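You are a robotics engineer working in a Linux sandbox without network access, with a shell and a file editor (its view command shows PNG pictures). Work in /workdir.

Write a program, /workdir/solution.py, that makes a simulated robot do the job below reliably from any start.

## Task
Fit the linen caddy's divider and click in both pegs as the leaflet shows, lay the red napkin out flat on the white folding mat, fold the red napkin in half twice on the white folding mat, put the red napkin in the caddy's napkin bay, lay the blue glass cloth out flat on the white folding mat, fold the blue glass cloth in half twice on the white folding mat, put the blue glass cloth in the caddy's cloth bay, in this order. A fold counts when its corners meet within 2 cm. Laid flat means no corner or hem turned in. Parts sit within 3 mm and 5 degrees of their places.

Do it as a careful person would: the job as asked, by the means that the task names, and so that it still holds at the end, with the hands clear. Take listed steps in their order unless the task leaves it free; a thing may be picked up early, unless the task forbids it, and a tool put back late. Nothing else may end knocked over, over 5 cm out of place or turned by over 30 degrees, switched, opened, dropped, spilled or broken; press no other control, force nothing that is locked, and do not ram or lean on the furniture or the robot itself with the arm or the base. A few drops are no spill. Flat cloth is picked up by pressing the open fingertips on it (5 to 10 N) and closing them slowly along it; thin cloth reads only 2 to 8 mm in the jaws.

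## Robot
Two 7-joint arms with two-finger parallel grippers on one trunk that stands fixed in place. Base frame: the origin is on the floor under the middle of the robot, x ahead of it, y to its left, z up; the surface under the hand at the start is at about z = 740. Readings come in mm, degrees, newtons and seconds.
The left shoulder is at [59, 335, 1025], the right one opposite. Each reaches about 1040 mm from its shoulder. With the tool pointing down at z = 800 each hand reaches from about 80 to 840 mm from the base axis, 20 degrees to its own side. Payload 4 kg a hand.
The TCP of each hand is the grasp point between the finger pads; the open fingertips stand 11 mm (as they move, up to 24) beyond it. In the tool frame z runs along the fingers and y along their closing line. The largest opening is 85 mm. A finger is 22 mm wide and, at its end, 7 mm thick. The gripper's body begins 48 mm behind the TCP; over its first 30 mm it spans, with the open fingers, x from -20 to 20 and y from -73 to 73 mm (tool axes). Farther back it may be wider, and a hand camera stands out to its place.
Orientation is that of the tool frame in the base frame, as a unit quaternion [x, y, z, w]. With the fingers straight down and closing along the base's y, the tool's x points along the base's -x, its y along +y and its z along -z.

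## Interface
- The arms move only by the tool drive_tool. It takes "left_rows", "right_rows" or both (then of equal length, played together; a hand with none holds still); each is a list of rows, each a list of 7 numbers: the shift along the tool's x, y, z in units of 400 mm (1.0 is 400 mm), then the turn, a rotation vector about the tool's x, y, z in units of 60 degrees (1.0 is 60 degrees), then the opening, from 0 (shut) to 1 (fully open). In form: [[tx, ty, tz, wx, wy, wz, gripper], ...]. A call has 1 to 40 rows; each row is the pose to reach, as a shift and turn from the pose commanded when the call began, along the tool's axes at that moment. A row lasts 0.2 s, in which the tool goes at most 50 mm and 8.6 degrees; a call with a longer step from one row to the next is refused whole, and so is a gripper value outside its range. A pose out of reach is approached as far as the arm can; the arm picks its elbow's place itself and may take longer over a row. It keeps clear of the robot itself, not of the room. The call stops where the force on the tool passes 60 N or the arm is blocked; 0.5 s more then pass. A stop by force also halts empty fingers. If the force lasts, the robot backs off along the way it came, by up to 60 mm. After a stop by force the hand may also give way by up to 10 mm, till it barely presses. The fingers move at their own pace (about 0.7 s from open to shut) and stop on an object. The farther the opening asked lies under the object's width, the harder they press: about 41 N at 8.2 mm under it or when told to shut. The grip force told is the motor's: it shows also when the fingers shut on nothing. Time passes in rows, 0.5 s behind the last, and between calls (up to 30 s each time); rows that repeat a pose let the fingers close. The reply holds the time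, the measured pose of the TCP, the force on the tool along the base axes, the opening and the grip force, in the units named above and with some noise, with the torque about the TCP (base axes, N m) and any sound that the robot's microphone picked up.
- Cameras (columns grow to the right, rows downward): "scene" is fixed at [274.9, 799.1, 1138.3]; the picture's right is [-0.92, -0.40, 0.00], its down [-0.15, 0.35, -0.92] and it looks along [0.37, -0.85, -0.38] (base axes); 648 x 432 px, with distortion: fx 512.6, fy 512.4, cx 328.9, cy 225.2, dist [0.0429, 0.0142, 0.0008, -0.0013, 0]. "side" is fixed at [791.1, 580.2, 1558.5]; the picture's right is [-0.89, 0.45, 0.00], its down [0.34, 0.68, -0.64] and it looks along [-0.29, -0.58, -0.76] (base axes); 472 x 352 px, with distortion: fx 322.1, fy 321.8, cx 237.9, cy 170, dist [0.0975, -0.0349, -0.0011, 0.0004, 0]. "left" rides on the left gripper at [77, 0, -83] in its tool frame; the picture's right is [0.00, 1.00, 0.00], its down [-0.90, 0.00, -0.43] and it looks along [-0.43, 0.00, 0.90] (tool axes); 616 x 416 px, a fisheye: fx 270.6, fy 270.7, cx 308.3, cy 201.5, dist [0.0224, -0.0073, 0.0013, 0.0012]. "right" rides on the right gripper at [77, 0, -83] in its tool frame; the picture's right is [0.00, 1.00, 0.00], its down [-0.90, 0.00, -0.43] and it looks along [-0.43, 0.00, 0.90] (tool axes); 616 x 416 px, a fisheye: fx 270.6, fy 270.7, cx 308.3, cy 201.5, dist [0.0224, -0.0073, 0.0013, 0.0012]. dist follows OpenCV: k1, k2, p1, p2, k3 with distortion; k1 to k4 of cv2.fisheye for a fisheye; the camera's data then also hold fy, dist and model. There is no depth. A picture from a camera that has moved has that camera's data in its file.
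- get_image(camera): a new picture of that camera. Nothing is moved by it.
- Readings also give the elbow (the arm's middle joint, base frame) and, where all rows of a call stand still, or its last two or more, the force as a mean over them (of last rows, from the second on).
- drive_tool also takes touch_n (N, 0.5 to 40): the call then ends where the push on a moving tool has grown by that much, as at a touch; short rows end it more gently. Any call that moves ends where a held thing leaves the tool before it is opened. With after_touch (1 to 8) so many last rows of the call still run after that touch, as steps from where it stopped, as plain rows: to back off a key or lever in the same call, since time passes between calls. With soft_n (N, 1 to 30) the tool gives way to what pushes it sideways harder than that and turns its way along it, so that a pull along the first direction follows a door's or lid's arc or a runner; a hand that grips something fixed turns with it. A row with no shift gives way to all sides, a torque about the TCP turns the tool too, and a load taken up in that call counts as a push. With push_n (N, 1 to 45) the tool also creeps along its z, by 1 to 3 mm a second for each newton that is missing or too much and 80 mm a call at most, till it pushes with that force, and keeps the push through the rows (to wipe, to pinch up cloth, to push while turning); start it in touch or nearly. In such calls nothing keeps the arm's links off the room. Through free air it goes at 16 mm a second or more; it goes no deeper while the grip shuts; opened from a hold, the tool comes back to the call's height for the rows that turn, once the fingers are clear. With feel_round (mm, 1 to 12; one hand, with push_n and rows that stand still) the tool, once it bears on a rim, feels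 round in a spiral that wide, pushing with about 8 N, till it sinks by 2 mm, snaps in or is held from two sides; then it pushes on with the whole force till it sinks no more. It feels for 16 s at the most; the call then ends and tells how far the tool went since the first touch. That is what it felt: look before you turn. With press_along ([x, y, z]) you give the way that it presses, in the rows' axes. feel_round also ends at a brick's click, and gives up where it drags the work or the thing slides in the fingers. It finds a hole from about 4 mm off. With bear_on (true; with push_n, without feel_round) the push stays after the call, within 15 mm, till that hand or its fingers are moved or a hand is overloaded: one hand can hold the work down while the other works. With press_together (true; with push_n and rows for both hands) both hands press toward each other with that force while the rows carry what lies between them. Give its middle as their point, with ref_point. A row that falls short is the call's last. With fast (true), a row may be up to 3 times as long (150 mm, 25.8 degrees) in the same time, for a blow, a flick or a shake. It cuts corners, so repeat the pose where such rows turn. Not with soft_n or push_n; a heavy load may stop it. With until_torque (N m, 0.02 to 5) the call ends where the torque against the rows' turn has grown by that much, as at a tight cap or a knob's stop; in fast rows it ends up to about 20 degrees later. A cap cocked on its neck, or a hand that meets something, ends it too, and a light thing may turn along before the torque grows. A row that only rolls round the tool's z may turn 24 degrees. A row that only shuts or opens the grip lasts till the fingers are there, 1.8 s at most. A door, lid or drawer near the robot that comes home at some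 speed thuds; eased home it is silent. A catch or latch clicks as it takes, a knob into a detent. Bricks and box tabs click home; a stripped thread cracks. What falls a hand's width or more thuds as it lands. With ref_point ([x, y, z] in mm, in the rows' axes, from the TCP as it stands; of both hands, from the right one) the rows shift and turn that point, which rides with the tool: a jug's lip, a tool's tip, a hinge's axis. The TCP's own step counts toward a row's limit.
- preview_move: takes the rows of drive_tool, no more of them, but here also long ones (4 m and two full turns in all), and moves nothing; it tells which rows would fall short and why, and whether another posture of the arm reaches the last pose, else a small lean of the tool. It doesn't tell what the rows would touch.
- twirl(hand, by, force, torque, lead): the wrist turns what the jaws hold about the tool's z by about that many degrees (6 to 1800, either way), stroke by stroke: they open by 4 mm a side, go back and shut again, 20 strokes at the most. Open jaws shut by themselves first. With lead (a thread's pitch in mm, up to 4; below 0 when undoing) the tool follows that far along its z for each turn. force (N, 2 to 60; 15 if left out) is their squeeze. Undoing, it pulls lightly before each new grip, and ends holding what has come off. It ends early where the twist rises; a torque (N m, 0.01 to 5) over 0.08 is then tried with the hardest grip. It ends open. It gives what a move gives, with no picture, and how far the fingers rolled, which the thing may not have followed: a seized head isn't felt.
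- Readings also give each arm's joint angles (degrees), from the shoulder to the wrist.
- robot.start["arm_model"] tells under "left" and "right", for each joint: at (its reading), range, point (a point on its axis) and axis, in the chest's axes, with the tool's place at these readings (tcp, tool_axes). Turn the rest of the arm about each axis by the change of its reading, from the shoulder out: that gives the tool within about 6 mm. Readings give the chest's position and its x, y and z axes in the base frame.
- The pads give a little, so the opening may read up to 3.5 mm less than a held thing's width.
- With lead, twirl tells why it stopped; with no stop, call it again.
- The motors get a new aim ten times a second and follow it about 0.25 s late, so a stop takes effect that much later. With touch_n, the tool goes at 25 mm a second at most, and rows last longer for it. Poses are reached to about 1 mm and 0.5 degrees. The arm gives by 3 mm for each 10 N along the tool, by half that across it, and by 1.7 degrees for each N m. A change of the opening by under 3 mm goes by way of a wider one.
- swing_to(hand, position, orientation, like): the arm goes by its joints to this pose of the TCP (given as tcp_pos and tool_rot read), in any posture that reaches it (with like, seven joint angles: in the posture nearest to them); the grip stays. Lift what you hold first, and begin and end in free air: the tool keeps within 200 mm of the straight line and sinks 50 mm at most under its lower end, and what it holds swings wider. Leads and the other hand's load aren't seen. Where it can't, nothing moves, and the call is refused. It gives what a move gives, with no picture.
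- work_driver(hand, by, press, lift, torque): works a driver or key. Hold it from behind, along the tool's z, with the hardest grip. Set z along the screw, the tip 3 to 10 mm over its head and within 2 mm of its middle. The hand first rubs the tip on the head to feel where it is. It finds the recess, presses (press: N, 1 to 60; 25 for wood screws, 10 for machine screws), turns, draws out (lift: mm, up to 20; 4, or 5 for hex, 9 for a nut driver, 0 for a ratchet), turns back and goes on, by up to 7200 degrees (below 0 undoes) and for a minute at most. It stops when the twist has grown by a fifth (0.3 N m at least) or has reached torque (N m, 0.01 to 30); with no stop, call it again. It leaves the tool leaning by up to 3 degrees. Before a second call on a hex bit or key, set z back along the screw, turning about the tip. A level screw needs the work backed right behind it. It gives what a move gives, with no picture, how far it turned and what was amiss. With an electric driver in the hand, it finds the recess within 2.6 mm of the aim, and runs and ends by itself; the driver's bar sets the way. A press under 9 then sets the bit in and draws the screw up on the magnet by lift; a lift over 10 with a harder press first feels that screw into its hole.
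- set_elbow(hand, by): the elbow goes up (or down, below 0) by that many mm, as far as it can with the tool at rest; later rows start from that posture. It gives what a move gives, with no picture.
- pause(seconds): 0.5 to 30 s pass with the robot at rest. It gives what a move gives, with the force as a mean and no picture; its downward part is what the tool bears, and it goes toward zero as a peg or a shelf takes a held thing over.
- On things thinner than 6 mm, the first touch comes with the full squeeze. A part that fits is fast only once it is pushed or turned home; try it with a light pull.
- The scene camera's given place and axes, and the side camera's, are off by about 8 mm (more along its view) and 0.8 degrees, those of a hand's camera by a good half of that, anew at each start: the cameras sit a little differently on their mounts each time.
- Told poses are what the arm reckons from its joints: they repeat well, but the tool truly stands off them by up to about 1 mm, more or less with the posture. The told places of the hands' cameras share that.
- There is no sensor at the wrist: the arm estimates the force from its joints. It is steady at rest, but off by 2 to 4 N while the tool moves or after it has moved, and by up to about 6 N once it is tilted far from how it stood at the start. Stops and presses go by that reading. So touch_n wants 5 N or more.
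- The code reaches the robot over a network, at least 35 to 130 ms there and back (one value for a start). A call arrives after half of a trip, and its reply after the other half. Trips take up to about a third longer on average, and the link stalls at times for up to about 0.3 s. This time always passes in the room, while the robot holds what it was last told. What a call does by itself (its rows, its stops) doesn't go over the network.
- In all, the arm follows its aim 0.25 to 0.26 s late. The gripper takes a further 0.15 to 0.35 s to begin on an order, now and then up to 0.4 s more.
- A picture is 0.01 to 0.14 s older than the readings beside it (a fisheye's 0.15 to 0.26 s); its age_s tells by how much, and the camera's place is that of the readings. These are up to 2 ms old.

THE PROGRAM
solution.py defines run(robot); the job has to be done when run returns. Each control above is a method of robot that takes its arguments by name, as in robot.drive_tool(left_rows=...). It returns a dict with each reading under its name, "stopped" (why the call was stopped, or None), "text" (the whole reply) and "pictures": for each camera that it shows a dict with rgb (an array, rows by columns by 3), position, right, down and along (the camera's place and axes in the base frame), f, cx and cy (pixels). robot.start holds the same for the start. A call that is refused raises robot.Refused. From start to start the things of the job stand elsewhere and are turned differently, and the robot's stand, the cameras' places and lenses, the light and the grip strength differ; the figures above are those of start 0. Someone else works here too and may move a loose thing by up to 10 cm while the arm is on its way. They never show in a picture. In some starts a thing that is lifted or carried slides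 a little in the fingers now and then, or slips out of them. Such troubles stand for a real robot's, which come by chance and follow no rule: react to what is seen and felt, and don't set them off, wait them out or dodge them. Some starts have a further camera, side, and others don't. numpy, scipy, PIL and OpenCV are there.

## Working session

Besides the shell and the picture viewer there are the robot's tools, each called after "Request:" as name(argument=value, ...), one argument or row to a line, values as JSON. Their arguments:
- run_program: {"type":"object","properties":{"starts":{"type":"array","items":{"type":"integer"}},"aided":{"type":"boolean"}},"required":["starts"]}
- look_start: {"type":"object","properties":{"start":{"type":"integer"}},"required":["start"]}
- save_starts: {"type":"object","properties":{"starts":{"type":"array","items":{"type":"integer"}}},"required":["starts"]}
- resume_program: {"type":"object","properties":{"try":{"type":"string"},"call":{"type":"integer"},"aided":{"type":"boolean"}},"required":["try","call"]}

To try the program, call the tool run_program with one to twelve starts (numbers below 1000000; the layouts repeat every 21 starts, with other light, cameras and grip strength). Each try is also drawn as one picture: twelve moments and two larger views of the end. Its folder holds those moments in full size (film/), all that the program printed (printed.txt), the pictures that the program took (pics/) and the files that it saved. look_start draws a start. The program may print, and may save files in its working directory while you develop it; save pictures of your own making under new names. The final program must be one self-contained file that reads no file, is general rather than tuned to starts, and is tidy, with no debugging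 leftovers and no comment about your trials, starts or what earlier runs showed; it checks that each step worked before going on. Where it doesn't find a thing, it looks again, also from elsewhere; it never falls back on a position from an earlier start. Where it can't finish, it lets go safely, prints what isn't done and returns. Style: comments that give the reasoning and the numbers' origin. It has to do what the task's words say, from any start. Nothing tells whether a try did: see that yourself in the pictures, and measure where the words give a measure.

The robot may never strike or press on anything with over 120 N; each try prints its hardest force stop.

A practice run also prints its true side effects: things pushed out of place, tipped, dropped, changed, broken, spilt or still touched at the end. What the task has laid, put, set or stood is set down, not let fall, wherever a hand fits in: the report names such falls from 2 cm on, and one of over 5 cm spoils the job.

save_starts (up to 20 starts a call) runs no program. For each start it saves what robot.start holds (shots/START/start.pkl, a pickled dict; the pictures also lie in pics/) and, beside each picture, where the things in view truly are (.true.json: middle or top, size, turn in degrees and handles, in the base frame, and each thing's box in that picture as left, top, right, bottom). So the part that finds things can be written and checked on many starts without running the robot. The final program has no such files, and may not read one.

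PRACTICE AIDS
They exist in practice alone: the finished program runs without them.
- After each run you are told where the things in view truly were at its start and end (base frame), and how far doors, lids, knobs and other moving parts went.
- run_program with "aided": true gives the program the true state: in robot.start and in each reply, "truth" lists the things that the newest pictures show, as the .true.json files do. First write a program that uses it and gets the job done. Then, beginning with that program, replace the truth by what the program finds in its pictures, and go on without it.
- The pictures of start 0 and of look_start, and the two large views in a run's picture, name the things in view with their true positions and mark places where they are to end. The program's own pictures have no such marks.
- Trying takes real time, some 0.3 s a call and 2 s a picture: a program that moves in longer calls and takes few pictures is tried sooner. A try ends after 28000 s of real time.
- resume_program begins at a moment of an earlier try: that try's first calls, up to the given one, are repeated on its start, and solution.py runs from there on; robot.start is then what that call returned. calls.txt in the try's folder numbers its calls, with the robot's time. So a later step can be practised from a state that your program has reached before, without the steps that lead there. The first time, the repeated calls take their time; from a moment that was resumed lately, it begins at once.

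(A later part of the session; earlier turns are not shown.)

```bash
cd /workdir; cat src/70_outline.py src/50_bench.py; cat dev/devhead.py; cat dev/e77.py dev/setup_part.py dev/mk.sh; sed -n '/^def align_four/,/^def is_quarter/p' src_v15/85_fold.py
```

```text
# ---------------------------------------------------------------- seeing cloth

CLOTH_SIDES = {'red': np.array([290.0, 290.0]), 'blue': np.array([263.0, 303.0])}  # as they lie when laid out
TAUT_SIDES = {'red': np.array([297.0, 297.0]), 'blue': np.array([275.0, 310.0])}  # and when drawn straight

Vertex = collections.namedtuple('Vertex', 'index point inward angle')


class Outline:
    """A cloth's outline from above: points 2 mm apart, counter-clockwise."""

    def __init__(self, rim, whole):
        self.whole = whole
        flat = rim[:, :2].astype(np.float32)
        if cv2.contourArea(flat, oriented=True) < 0:
            rim = rim[::-1]
        run = np.r_[0, np.cumsum(length(np.diff(rim, axis=0, append=rim[:1])))]
        self.rim = np.stack([np.interp(np.arange(0, run[-1], 2), run[:-1], values, period=run[-1]) for values in rim.T], -1)
        self.area = cv2.contourArea(flat)
        box = cv2.boxPoints(cv2.minAreaRect(flat))
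        self.box = np.insert(box if cv2.contourArea(box, oriented=True) > 0 else box[::-1], 2, rim[0, 2], axis=1).astype(float)
        self.middle = self.box.mean(0)

    def vertices(self):
        """The convex bends of the outline, judged over 24 mm each way."""
        before, after = (np.roll(self.rim, shift, 0) - self.rim for shift in (12, -12))
        angles = np.where(np.cross(after, before)[:, 2] > 0, angle(before, after), 180)
        return [Vertex(k, self.rim[k], unit(unit(before[k]) + unit(after[k])), angles[k])
                for k in np.flatnonzero((angles == ndimage.minimum_filter1d(angles, 21, mode='wrap')) & (angles < 150))]

    def stretch(self, first, last):
        return np.roll(self.rim, -first, 0)[:(last - first) % len(self.rim) + 1]

    def waviness(self, first, last):
        """How far the outline between two of its points strays from the straight line."""
        part = self.stretch(first, last)
        return length(np.cross(part - part[0], unit(part[-1] - part[0]))).max()

    def corners(self):
        """The four corners of a flat cloth, and how far short of each it ends.

        A corner is where its two hems would meet. Hems bow by 10 mm, so each is followed only near
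        the corner, yet beyond the 25 mm that a pinched tip spoils."""
        def meeting(one, other):
            lines = []
            for part in (one, other):
                dx, dy, x, y = cv2.fitLine(part[:, :2].astype(np.float32), cv2.DIST_HUBER, 2, 0.01, 0.01).ravel()
                lines.append((dy, -dx, dx * y - dy * x))
            meet = np.cross(*lines)
            return at(meet / (meet[2] + 1e-9), self.box[0, 2])

        found = []
        for corner in self.box:
            rim = np.roll(self.rim, -int(length(self.rim - corner).argmin()), 0)
            point = meeting(rim[14:48], rim[-48:-14])
            found.append(point if length(point - corner) < 45 and angle(rim[40] - rim[14], rim[-40] - rim[-14]) < 115 else corner)
        return np.array(found), np.array([length(self.rim - corner).min() for corner in found])

    def nearest(self, point):
        return int(length(self.rim - point).argmin())


def outline_in(cam, colour, centre, allowed, z=MAT_TOP + 2):
    """The largest patch of a colour where `allowed` holds, or None if it is too small for a cloth."""
    view = TopView(cam, centre, 330, z)
    patch = ((np.nan_to_num(shown(cam, colour, view.grid)) > 0.5) & allowed(view.grid)).astype(np.uint8)
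    # The glass cloth's white stripes are 6 mm wide.
    patch = cv2.morphologyEx(patch, cv2.MORPH_CLOSE, cv2.getStructuringElement(cv2.MORPH_ELLIPSE, (13, 13)))
    patch = cv2.morphologyEx(patch, cv2.MORPH_OPEN, np.ones((3, 3)))
    rim = max(cv2.findContours(patch, cv2.RETR_EXTERNAL, cv2.CHAIN_APPROX_NONE)[0], key=cv2.contourArea, default=None)
    if rim is None or cv2.contourArea(rim) < 4000:
        return None
    columns, rows = rim[:, 0].T
    whole = ndimage.binary_erosion(view.seen, iterations=4)[rows, columns].all()
    return Outline(ndimage.gaussian_filter1d(view.points(rim[:, 0]), 1.5, axis=0, mode='wrap'), whole)


def see_cloth(bench, colour, around):
    """The cloth's outline from straight above. It is sought around a point first, then all over the table."""
    bot = bench.bot

    def on_table(points):
        # The floor tiles, which are red too, show beyond the table's edge, 25 mm before the mat.
        x, y, _ = np.moveaxis((points - bench.mat) @ bench.mat_axes, -1, 0)
        for p in MASKS: x = np.where(length((points - p)[..., :2]) < 22, 999, x)  #DEV
        return (x > -MAT_HALF[0] - 22) & (x < 330) & (bench.caddy.local(points)[..., 1] < 95)

    for target in [around] + [bench.on_mat(x, y) for x, y in ((0, -350), (0, 0), (30, 290), (50, -620))]:
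        for height in (420, 470, 500):
            hand = 'right' if target[1] < 130 else 'left'
            other = HANDS[hand == 'left']
            bot.travel({hand: bot.viewing(hand, target, height), other: bot.parked(other)}, rest=2)
            cam = bench.eyes.look(hand)
            outline = outline_in(cam, colour, target, on_table)
            sketch(bench, colour, cam, outline, target)  #DEV
            if outline is None:
                break
            if outline.whole and length((outline.middle - target)[:2]) < 130:
                return outline
            target = outline.middle
        else:
            return outline
    raise Setback('the %s cloth is not to be seen' % colour)


# ---------------------------------------------------------------- the workplace

class Bench:
    """The robot, its cameras and what is known of the table."""

    def __init__(self, robot):
        self.bot = Robot(robot)
        self.eyes = Eyes(self.bot)
        self.mat = None  # the middle of its top
        self.mat_axes = None
        self.caddy = None
        self.pegged = []  # the colours of the pegs that are in
        self.holder = []  # as obstacles
        self.overview = []

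    def survey(self):
        """Look over the table from three sides with each hand: it shows the things and calibrates the cameras."""
        bot, eyes = self.bot, self.eyes
        posts = {'left': np.array([480.0, 200, 1010]), 'right': np.array([480.0, -230, 1010])}
        for hand in HANDS:
            # The arms may start wound up; a swing brings each into the elbow-up posture.
            if not bot.swing(hand, posts[hand], tool(0, 15)):
                bot.travel({hand: (posts[hand], tool(0, 15), None)})
        bot.go({h: [(None, None, 0)] for h in HANDS}, rest=3)
        bot.empty = {h: bot.opening(h) for h in HANDS}
        print('empty', bot.empty)  #DEV
        for yaw, lean in ((80, 40), (-80, 40), (0, 15)):
            bot.go({h: [(posts[h], tool(yaw, lean), bot.FULL)] for h in HANDS}, rest=2)
            for hand in HANDS:
                eyes.album[hand].append(eyes.noted(hand, bot.picture(hand)))
        for hand in HANDS:
            eyes.learn_mount(hand, posts[hand])
        taken = eyes.album['left'][-3:] + eyes.album['right'][-3:]
        mat = find_mat([eyes.corrected(cam) for cam in taken[1:4] + taken[5:]])
        if mat is None:
            raise Setback('the mat is not to be seen')
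        self.mat, self.mat_axes = mat[:3], turn(UP, mat[3])
        for hand in HANDS:
            eyes.learn_tint(hand, self.mat)
        self.overview = [eyes.corrected(cam) for cam in taken]
        self.caddy = find_caddy(self.overview, self.mat + [0, 200, 0], 450)
        if self.caddy is None:
            self.search_caddy()

    def alone(self, hand):
        """Park the other hand."""
        other = HANDS[hand == 'left']
        if np.linalg.norm(self.bot.place(other) - self.bot.parked(other)[0]) > 20:
            self.bot.travel({other: self.bot.parked(other)})

    def search_caddy(self, hand='left'):
        self.alone(hand)
        for along, aside in ((0, 380), (200, 380), (-120, 380), (0, 200)):
            target = self.mat + [along, aside, 0]
            found = find_caddy([self.eyes.view(hand, target, 330)], target, 350, self.pegged)
            if found:
                self.caddy = found
                return
        raise Setback("the caddy's sockets are not to be seen")

    def measure_caddy(self, hand='left'):
        """Look straight down on the sockets. Returns the picture."""
        self.alone(hand)
        for _ in range(2):
            target = (self.caddy.socket('red') + self.caddy.socket('blue')) / 2
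            cam = self.eyes.view(hand, target, 220, yaws=bearing(self.caddy.x) + np.array([90, -90]), learn=not self.bot.holding(hand))
            found = find_caddy([cam], target, 250, self.pegged)
            if found:
                self.caddy = found
                caddy_probe(self)  #DEV
                return cam
            self.search_caddy(hand)
        raise Setback("the caddy's sockets are not to be seen")

    def obstacles(self):
        return self.caddy.obstacles() + self.holder

    def obstacles_near(self, point):
        """Those that a hand at work on this point can meet.

        But for the middle of its bays the caddy counts as solid, since fingers astride a wall would pinch it."""
        bays = self.caddy.bay('red'), self.caddy.bay('blue')
        inside = any(np.abs(self.caddy.local(point) - self.caddy.local(bay))[:2].max() < BAY_HALF - 20 for bay in bays)
        solid = [(*bays, 97, CADDY_RIM)] * (not inside)
        return [each for each in self.obstacles() + solid if beside(point, *each[:3]) < 140]

    def on_mat(self, x, y, z=MAT_TOP):
        return at(self.mat + self.mat_axes @ [x, y, 0], z)

    def floor(self, point):
        """The height of what a thing at this place lies on."""
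        if np.all(np.abs(self.caddy.local(point)[:2]) < [194, 97]):
            return CADDY_FLOOR
        return MAT_TOP if np.all(np.abs((point - self.mat) @ self.mat_axes)[:2] < MAT_HALF) else TABLE

# ---- dev helpers
import time, os, sys, json, pickle
np.set_printoptions(precision=1, suppress=True, linewidth=200)
def show(b,h,tag=''):
    s=b.state; print(tag,h,'t',s['time_s'],'p',s[h+'_tcp_pos'],'F',s[h+'_contact_force'],'o',s[h+'_opening'],'gf',s[h+'_grasp_force'],'q',np.round(s[h+'_joint angles']).astype(int).tolist(), ('STOP '+s['stopped'][:90]) if s['stopped'] else '')
def truth(b,name):
    for t in b.state.get('truth',[]):
        if t['name']==name: return t
def T(b,N,tag=''):
    t=truth(b,N); print(tag,'t=%.1f'%b.state['time_s'],t and (np.array(t['own_corners']).astype(int).tolist(),t['lies_open'],t['top_z']))
def loadpic(f):
    c={k:(np.array(v) if isinstance(v,list) else v) for k,v in json.load(open(f.replace('.png','.json'))).items()}
    c['rgb']=cv2.imread(f)[...,::-1].copy(); return c
def ortho(c,x0,x1,y0,y1,z,res=1.0):
    xs=np.arange(x1,x0,-res); ys=np.arange(y1,y0,-res); X,Y=np.meshgrid(xs,ys,indexing='ij')
    uv=project(c,np.stack([X,Y,np.full_like(X,z)],-1)).astype(np.float32)
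    return cv2.remap(c['rgb'],uv[...,0],uv[...,1],cv2.INTER_CUBIC)
_logf=None
def log(*a):
    global _logf
    if _logf is None: _logf=open('log.txt','w')
    _logf.write(' '.join(str(x) for x in a)+'\n'); _logf.flush()
_print=print
print=log
def tool_of(c):
    F=camera_axes(c); M=np.array([[0,1,0],[-.9,0,-.43],[-.43,0,.9]]).T; M/=np.linalg.norm(M,axis=0); R=F@np.linalg.inv(M); return c['position']-R@[77,0,-83],R
def loadhand(f,err=None,g=85):
    c=loadpic(f); p,R=tool_of(c)
    if err is not None: c=remounted(c,err)
    c['free']=free_pixels(c,p,R,g); return c
_mounts={}
def tool_at(c,s,h):
    if (s,h) not in _mounts:
        st=pickle.load(open('/workdir/shots/%d/start.pkl'%s,'rb')); c0=st['pictures'][h]; R=Rotation.from_quat(st[h+'_tool_rot']).as_matrix()
        _mounts[s,h]=(R.T@(np.array(c0['position'])-st[h+'_tcp_pos']),R.T@camera_axes(c0),st[h+'_opening'])
    t,M,g=_mounts[s,h]; R=Rotation.from_matrix(camera_axes(c)@np.linalg.inv(M)).as_matrix(); return c['position']-R@t,R,g
def probe(bench,what,tag=''):
    b=bench.bot
    if 'truth' not in b.state: return
    n={'red':'red marker peg','blue':'blue marker peg','divider':'caddy divider'}[what]
    b.picture('scene'); t=truth(b,n); c=truth(b,'linen caddy')
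    print('   TRUTH',tag,what,t and (t['centre'],t['yaw'],t['tilt']),'caddy',c and (c['centre'][:2],c['yaw']))
def log(*a,end='\n'):
    global _logf
    if _logf is None: _logf=open('log.txt','w')
    _logf.write(' '.join(str(x) for x in a)+end); _logf.flush()
print=log
_NAMES={'red':'red napkin','blue':'blue glass cloth'}
_n=[0]; _last={}
def cloth_truth(bench):
    t=truth(bench.bot,_NAMES[bench.colour]) if 'truth' in bench.bot.state else None
    return t
def spreads(c):
    d=lambda i,j:int(np.linalg.norm(c[i]-c[j]))
    return [d(0,1),d(1,2),d(2,3),d(3,0),d(0,2),d(1,3)]
def cloth_probe(bench,tag):
    t=cloth_truth(bench)
    if t:
        c=np.array(t['own_corners']); print('  TRUTH',tag,'t=%.0f'%bench.bot.state['time_s'],(c-at(bench.mat,742)).astype(int).tolist(),'open',t['lies_open'],'top',int(t['top_z'])-742,'d',spreads(c))
def sketch(bench,colour,cam,outline,target):
    _n[0]+=1; bench.colour=colour
    v=TopView(cam,target,260,744,1.0); im=np.ascontiguousarray(v.rgb[::-1,::-1,::-1])
    px=lambda p:(int(round(519-(p[1]-v.origin[1]))),int(round(519-(p[0]-v.origin[0]))))
    t=cloth_truth(bench)
    if outline is not None:
        for p in outline.rim[::3]: cv2.circle(im,px(p),0,(0,255,0),-1)
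    if t:
        for k,p in enumerate(t['own_corners']): cv2.circle(im,px(p),4,(0,255,255),1); cv2.putText(im,'%d:%d'%(k,p[2]-742),(px(p)[0]+5,px(p)[1]),0,0.5,(0,0,0),1)
    cv2.putText(im,'%d t%.0f %s'%(_n[0],bench.bot.state['time_s'],t and t['lies_open']),(5,25),0,0.8,(255,0,255),2)
    _last.update(im=im,px=px,name='look%02d.jpg'%_n[0]); cv2.imwrite(_last['name'],im)
    pickle.dump(dict(colour=colour,rim=outline and outline.rim,truth=t,mat=bench.mat,cam={k:x for k,x in cam.items() if k not in ('red','blue','white','grey','light')},tint=bench.eyes.tint[cam['hand']],target=target),open('look%02d.pkl'%_n[0],'wb'))
    print('LOOK',_n[0],colour,outline and 'area %.2f box %s whole %s'%(outline.area/CLOTH_SIDES[colour].prod(),length(outline.box-np.roll(outline.box,1,0))[:2],outline.whole)); cloth_probe(bench,'')
def mark(bench,tag,grips,odds):
    t=cloth_truth(bench); near=[]
    for g in grips:
        cv2.arrowedLine(_last['im'],_last['px'](g.edge-g.outside*g.inward),_last['px'](g.edge+(g.width-g.outside)*g.inward),(255,0,255),2)
        if t: d=length((np.array(t['own_corners'])-g.edge)[:,:2]); o=np.array(t['own_corners'])[d.argmin()]-g.edge; near.append(('c%d'%d.argmin(),int(o@g.inward),int(o@np.cross(UP,g.inward)),'z%d'%(o[2]+g.edge[2]-742)))
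    cv2.putText(_last['im'],tag,(5,510),0,0.7,(255,0,255),2); cv2.imwrite(_last['name'],_last['im'])
    print(' MOVE',tag,np.round(odds,2).tolist(),near)
def checkpoint(bench,tag):
    api=bench.bot.api; ov=bench.overview; al=bench.eyes.album; st=bench.bot.state
    bench.bot.api=None; bench.overview=[]; bench.eyes.album={h:[None]*8 for h in HANDS}; bench.bot.state={k:v for k,v in st.items() if k!='pictures'}
    d={k:v for k,v in bench.__dict__.items() if k not in ('bot','eyes','caddy')}
    pickle.dump(dict(empty=bench.bot.empty,bench=d,caddy=bench.caddy.__dict__,error=bench.eyes.error,tint=bench.eyes.tint,arm_model=st['arm_model']),open('bench.pkl','wb'))
    bench.bot.api=api; bench.overview=ov; bench.eyes.album=al; bench.bot.state=st
    print('CHECKPOINT',tag,'t',st['time_s'],'real %.0f'%(time.time()-_t0),'cpu %.0f'%time.process_time())
_t0=time.time()
def restored(robot,folder):
    d=pickle.load(open('/workdir/runs/%s/bench.pkl'%folder,'rb')); robot.start.setdefault('arm_model',d['arm_model']); robot.start.setdefault('pictures',{})
    bench=Bench(robot); bench.__dict__.update(d['bench']); bench.caddy=Caddy.__new__(Caddy); bench.caddy.__dict__.update(d['caddy'])
    bench.bot.empty=d.get('empty',bench.bot.empty); bench.eyes.error,bench.eyes.tint=d['error'],d['tint']; bench.eyes.album={h:[None]*8 for h in HANDS}
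    return bench
def own(bench): return np.array(cloth_truth(bench)['own_corners'])
def joints(bench,tag=''): print('   q',tag,{h[0]:np.round(bench.bot.state[h+'_joint angles']).astype(int).tolist() for h in HANDS})
def in_jaws(bench,hands):
    t=cloth_truth(bench); out=''
    if t:
        for h in hands:
            d=(np.array(t['own_corners'])-bench.bot.tips(h))@bench.bot.axes(h); o=np.argsort(length(d))
            for k in [o[0]]+[j for j in o[1:] if length(d[j])<45]: out+=' %s:c%d%s'%(h[0],k,(d[k]*[1,1,-1]).round().astype(int).tolist())
    return out
def START():
    import re
    m=re.search(r'start(\d+)',os.getcwd()); return int(m.group(1)) if m else -1
P=dict(short=2,drag_x=-30,until=260,tipW=32,wider=9,press=12,stow='spine',spineW=46,iron=1.5,ironF=8,beyond=True,first=(50,38,2.2),second=[(50,42,4)],level1=8,level2=12,fsmooth=True)
def defects(bench,corners,gaps):
    t=cloth_truth(bench)
    if t is None or corners is None: return
    out=''
    for k,c in enumerate(np.array(t['own_corners'])):
        j=length((corners-c)[:,:2]).argmin(); u=unit(corners.mean(0)-corners[j]); d=c-corners[j]; m=corners[j]-bench.mat
        out+=' c%d%s%s(in %.0f side %.0f z %.0f gap %.0f)'%(k,'NF'[int(m[0]>0)],'RL'[int(m[1]>0)],d@u,d@np.cross(UP,u),c[2]-742,gaps[j])
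    print('  DEFECTS',out,'d',spreads(np.array(t['own_corners']))[:4],'open',t['lies_open'])
def jaw_pictures(bench,hands,tag):
    if 'truth' not in bench.bot.state: return
    for h in hands:
        cam=bench.eyes.look(h); _n.append(0); b=bench.bot
        d=(own(bench)-b.tips(h))@b.axes(h)*[1,1,-1]
        pickle.dump(dict(cam={k:x for k,x in cam.items() if k not in ('red','blue','white','grey','light')},tint=bench.eyes.tint[h],colour=bench.colour,d=d,o=b.opening(h),tag=tag),open('jaw%02d.pkl'%len(_n),'wb'))
def close_up(bench,point,tag):
    if 'truth' not in bench.bot.state: return
    h='left' if point[1]>bench.mat[1] else 'right'
    try:
        bench.alone(h); cam=bench.eyes.view(h,point,190)
    except Setback: return
    pickle.dump(dict(cam={k:x for k,x in cam.items() if k not in ('red','blue','white','grey','light')},tint=bench.eyes.tint[h],colour=bench.colour,corners=own(bench),point=point),open('close_%s.pkl'%tag,'wb'))
ROUNDS=14
MASKS=[]
def report(bench,tag,outline):
    t=cloth_truth(bench); c,g=outline.corners(); out='%s t=%.0f sides %s'%(tag,bench.bot.state['time_s'],length(c-np.roll(c,1,0)).round().astype(int).tolist())
    if t:
        T=np.array(t['own_corners']); D=length((T[:,None]-T)[...,:2]); Z=(T[:,2]-742).astype(int).tolist()
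        if tag=='ONCE':
            pr=min(([(0,1),(3,2)],[(0,3),(1,2)]),key=lambda pr:sum(D[p] for p in pr)); out+=' ERR %s'%[(p,(T[p[1]]-T[p[0]]).round().astype(int).tolist()) for p in pr]
        else: out+=' SPREAD xy %.0f 3d %.0f %s'%(D.max(),length(T[:,None]-T).max(),(T-T.mean(0))[:,:2].round().astype(int).tolist())
        out+=' z %s top %d'%(Z,t['top_z']-742)
    if tag=='STOWED': L=bench.caddy.local(outline.rim)-bench.caddy.local(bench.caddy.bay(bench.colour)); out+=' in bay %s %s'%(L.min(0)[:2].round(),L.max(0)[:2].round())
    print(out); checkpoint(bench,tag)
P.update(short=2,first=(20,40,2.2),second=[(20,41,3.6),(22,42,3.6)],level1=5,level2=9,stow='hem',stowW=42,stowalong=22,stowdrop=4.5)
_L={}
def layers(bench,grips,way):
    """note which corners a fold moves"""
    t=cloth_truth(bench)
    if not t: return
    c=own(bench); order=np.argsort(c@way)
    if t['lies_open']>0.7:
        _L.clear(); _L['first']=way; _L['pairs']={}
        for h,g in grips.items():
            top=min(order[:2],key=lambda k:length(c[k]-g.edge)); side=np.cross(UP,way); side=side*np.sign(side@(c[top]-c.mean(0)))
            _L['pairs'][h]=(top,max(order[2:],key=lambda k:c[k]@side),side)
    elif 'pairs' in _L:
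        _L['second']=way; a,b=sorted(_L['pairs'].values(),key=lambda p:-p[2]@way); _L['stack']=[a[1],a[0],b[0],b[1]]
def report(bench,tag,outline):
    t=cloth_truth(bench); c,g=outline.corners(); out='%s t=%.0f sides %s'%(tag,bench.bot.state['time_s'],length(c-np.roll(c,1,0)).round().astype(int).tolist())
    if t and 'pairs' in _L:
        T=np.array(t['own_corners']); D=length((T[:,None]-T)[...,:2]); Z=(T[:,2]-742).astype(int)
        if tag=='ONCE':
            for h,(a,b,side) in sorted(_L['pairs'].items()): d=T[a]-T[b]; out+=' %s(ahead %.0f in %.0f z %d/%d)'%(h[0],d@_L['first'],-d@side,Z[a],Z[b])
        elif 'stack' in _L:
            S=_L['stack']; out+=' SPREAD xy %.0f 3d %.0f'%(D.max(),length(T[:,None]-T).max())
            ax=np.array([_L['second'],_L['first']]) if tag=='TWICE' else np.eye(3)[:2]
            out+=' L2-4 %s z %s'%(((T[S[1:]]-T[S[0]])@ax.T).round().astype(int).tolist(),Z[S].tolist())
        out+=' top %d'%(t['top_z']-742)
    if tag=='STOWED': L=bench.caddy.local(outline.rim)-bench.caddy.local(bench.caddy.bay(bench.colour)); out+=' in bay %s %s'%(L.min(0)[:2].round(),L.max(0)[:2].round())
    print(out); checkpoint(bench,tag)
def cs(bench, tag):
    if not cloth_truth(bench): return
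    T = own(bench) - at(bench.mat, 742); print(' ', tag, 't%.0f' % bench.bot.state['time_s'], T.round().astype(int).tolist(), 'top', int(cloth_truth(bench)['top_z'] - 742), 'd', spreads(T), 'open', cloth_truth(bench)['lies_open'])
def snap(bench, tag, cams=('scene', 'side')):
    for c in cams:
        try: cv2.imwrite('snap%02d_%s_%s.png' % (len(_n), tag, c), bench.bot.picture(c)['rgb'][..., ::-1])
        except Exception as e: pass
    _n.append(0)
def own_or_none(bench): return own(bench) if cloth_truth(bench) else None
def moved(bench, before, shifts):
    if before is not None: print('   nudged', [s[:2].round().astype(int).tolist() for s in shifts], '->', (own(bench) - before).round().astype(int).tolist())
def felt(bench, asked, heights):
    T = own_or_none(bench); out = ''
    for h, (point, inwards) in asked.items():
        out += ' | %s %.1f F%.0f' % (h[0], heights[h], bench.bot.force(h)[2])
        if T is not None and len(inwards): out += ' %s' % [int(min((point - c) @ n for n in inwards)) for c in T if length((c - point)[:2]) < 90]
    print('   felt', out)
P.update(nudgeF=5)
ROUNDS=30
P.update(first=(20,40,10,2.2),second=[(22,41,7,3.3),(18,42,8,3.6)],stand1=23,stand2=17,level1=6,level2=9,press=12,press2=15,trial=1,peels=1,closed=1,until=330)
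P.update(cap=500)
def caddy_probe(bench):
    c=truth(bench.bot,'linen caddy')
    if c:
        print('   caddy seen', (bench.caddy.middle+0*bench.caddy.y)[:2].round(1), '%.1f'%bearing(bench.caddy.x), 'true', c['centre'][:2], c['yaw'], bench.pegged)
DROPS=[]
def dev_drop(bench,hand,what):
    for d in DROPS:
        if d[0]==what:
            DROPS.remove(d); b=bench.bot; print('DEV DROP',d)
            b.move(hand,b.place(hand)+np.array(d[1],float), turn(UP,d[2])@b.axes(hand)); b.drive({hand:[(b.place(hand)+[k*8,0,k*3],b.axes(hand),40) for k in range(5)]}); b.pause(1)
            raise Setback('it slid from the fingers')
def own_or_none(bench): return own(bench) if getattr(bench,'colour',None) and cloth_truth(bench) else None

def dev_drop(bench,hand,what):
    for d in DROPS:
        if d[0]==what:
            DROPS.remove(d); b=bench.bot; print('DEV DROP',d)
            p=b.place(hand)+np.array(d[1],float); R=b.arm[hand].eased([p],turn([0,1,0],d[3] if len(d)>3 else 0)@turn(UP,d[2])@b.axes(hand))
            b.move(hand,p,R); b.drive({hand:[(b.place(hand)+[-k*8,0,k*3],b.axes(hand),40) for k in range(5)]}); b.pause(1)
            raise Setback('it slid from the fingers')
def stack(bench, tag):
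    t=cloth_truth(bench)
    if not t or 'pairs' not in _L: return
    T=np.array(t['own_corners']); Z=(T[:,2]-742).astype(int); out='   %s t%.0f'%(tag,bench.bot.state['time_s'])
    if 'stack' not in _L:
        for h,(a,b,side) in sorted(_L['pairs'].items()): d=T[a]-T[b]; out+=' %s(ahead %.0f in %.0f z %d/%d)'%(h[0],d@_L['first'],-d@side,Z[a],Z[b])
    else:
        S=_L['stack']; ax=np.array([_L['second'],_L['first']])
        out+=' SPREAD 3d %.0f L2-4 %s z %s'%(length(T[:,None]-T).max(),((T[S[1:]]-T[S[0]])@ax.T).round().astype(int).tolist(),Z[S].tolist())
    print(out)
def close_up(bench,point,tag):
    if 'truth' not in bench.bot.state: return
    h='left' if point[1]>bench.mat[1]+50 else 'right'
    try:
        bench.alone(h); cam=bench.eyes.view(h,at(point,744),150)
    except Setback: return
    pickle.dump(dict(cam={k:x for k,x in cam.items() if k not in ('red','blue','white','grey','light')},tint=bench.eyes.tint[h],colour=bench.colour,corners=own(bench),point=point,L=dict(_L)),open('close_%s%d.pkl'%(tag,bench.bot.state['time_s']),'wb'))
P.update(first=((32,32),(17,17),4),second=((32,40),(16,30),0),give=8,pitch=20,level1=5,level2=8,prefer=30,aligns=2,closeups=True,press2=12)
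P.update(first=((32,32),(17,17),(3,3)),second=((32,40),(17,30),(-4,0)),aligns=3,drawF=5,stowW=38,closeups=False)
def layers(bench,grips,way):
    """note which corners a fold moves"""
    t=cloth_truth(bench)
    if not t: return
    c=own(bench); order=np.argsort(c@way)
    if t['lies_open']>0.7:
        _L.clear(); _L['first']=way; _L['pairs']={}
        for h,g in grips.items():
            top=min(order[:2],key=lambda k:length(c[k]-g.edge)); side=np.cross(UP,way); side=side*np.sign(side@(c[top]-c.mean(0)))
            _L['pairs'][h]=(top,max(order[2:],key=lambda k:c[k]@side),side)
    elif 'pairs' in _L:
        _L['second']=way; a,b=sorted(_L['pairs'].values(),key=lambda p:-p[2]@way); _L['stack']=[a[1],a[0],b[0],b[1]]
P.update(first=(((40, 3.2), (40, 3.2)), (6, 6), (-10, 2)), second=(((50, 4.5), (40, 3)), (4, 1), (-11, -4)), stop=6, mid=0.46, stowgrip=(50,7,5), sweep_pitch=-3)
P.update(stop=22, margin=28, cornergrip=(46, 5), stowsnap=False)
def stow_snap(bench, tag):
    if P['stowsnap']: snap(bench, tag, ('scene',))
P.update(veer=8)
P.update(margin=45, first=(((40, 3.2), (40, 3.2)), (6, 6), (-10, 7)))
_odds = corner_odds
def aided_odds(bench):
    def corner_odds(outline, trail):
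        vertices, odds = _odds(outline, trail); t = cloth_truth(bench)
        if not t: return vertices, odds
        T = np.array(t['own_corners'])
        return vertices, [0.95 if length((T - v.point)[:, :2]).min() < 18 else min(o, 0.5) for v, o in zip(vertices, odds)]
    globals()['corner_odds'] = corner_odds
def run(robot):
    global PATIENCE
    bench = setup(robot); k = START() // 21; aided_odds(bench); PATIENCE = 300
    colour = 'blue' if k % 2 else 'red'; bench.colour = colour
    if colour == 'blue': P['drag_x'] = 90
    P.update(stop=(6, 24)[k // 2 % 2], stowgrip=((50, 7, 5), (50, 7, 5), (42, 6, 4))[k % 3]); print('VARIANT', P['stop'], P['stowgrip'])
    try: put_away(bench, colour); print('ALLDONE')
    except Setback as e: print('SETBACK', e)
    except Exception: print(traceback.format_exc())
import traceback
def setup(robot):
    bench=Bench(robot); bench.survey(); bot=bench.bot
    allt={x['name']:x for x in list(robot.start['truth'])+list(bench.bot.state['truth'])}
    t=allt.get('parts holder') or allt['caddy divider']; c=np.array(t['centre']); a=heading(t['yaw'])
    if t['name']!='parts holder': c=c-[17,0,0]
    bench.holder=[(c-75*a,c+75*a,35,HOLDER_TOP),(c+[17,0,0]-94*a,c+[17,0,0]+94*a,12,804)]
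    for n,x in allt.items():
        if 'peg' in n:
            p=np.array(x['centre'])
            if np.all(np.abs(p-bench.mat)[:2]<205):
                h='left' if p[1]>bench.mat[1] else 'right'; bench.alone(h)
                place,axes=bot.arm[h].easy(at(p,748),0,TIP)
                bot.travel({h:(place+45*UP,axes,60)}); bot.go({h:[(place,axes,60),(place,axes,0)]},rest=3)
                try: bot.travel({h:(*bot.arm[h].easy(np.array([bench.mat[0]-80,bench.mat[1]+480 if h=='left' else -720,790]),0,TIP),None)})
                except Setback: pass
                bot.go({h:[(None,None,60)]},rest=1); bot.move(h,bot.place(h)+80*UP)
            else: MASKS.append(p)
    return bench
#!/bin/bash
# mk.sh experiment.py -> solution.py (library + dev helpers + experiment); also dev/lib.py
cd /workdir
cat src/[1-9]*.py dev/devhead.py > dev/lib.py
[ -n "$1" ] && cat dev/lib.py "$1" > solution.py && python3 -m py_compile solution.py
exit 0
```

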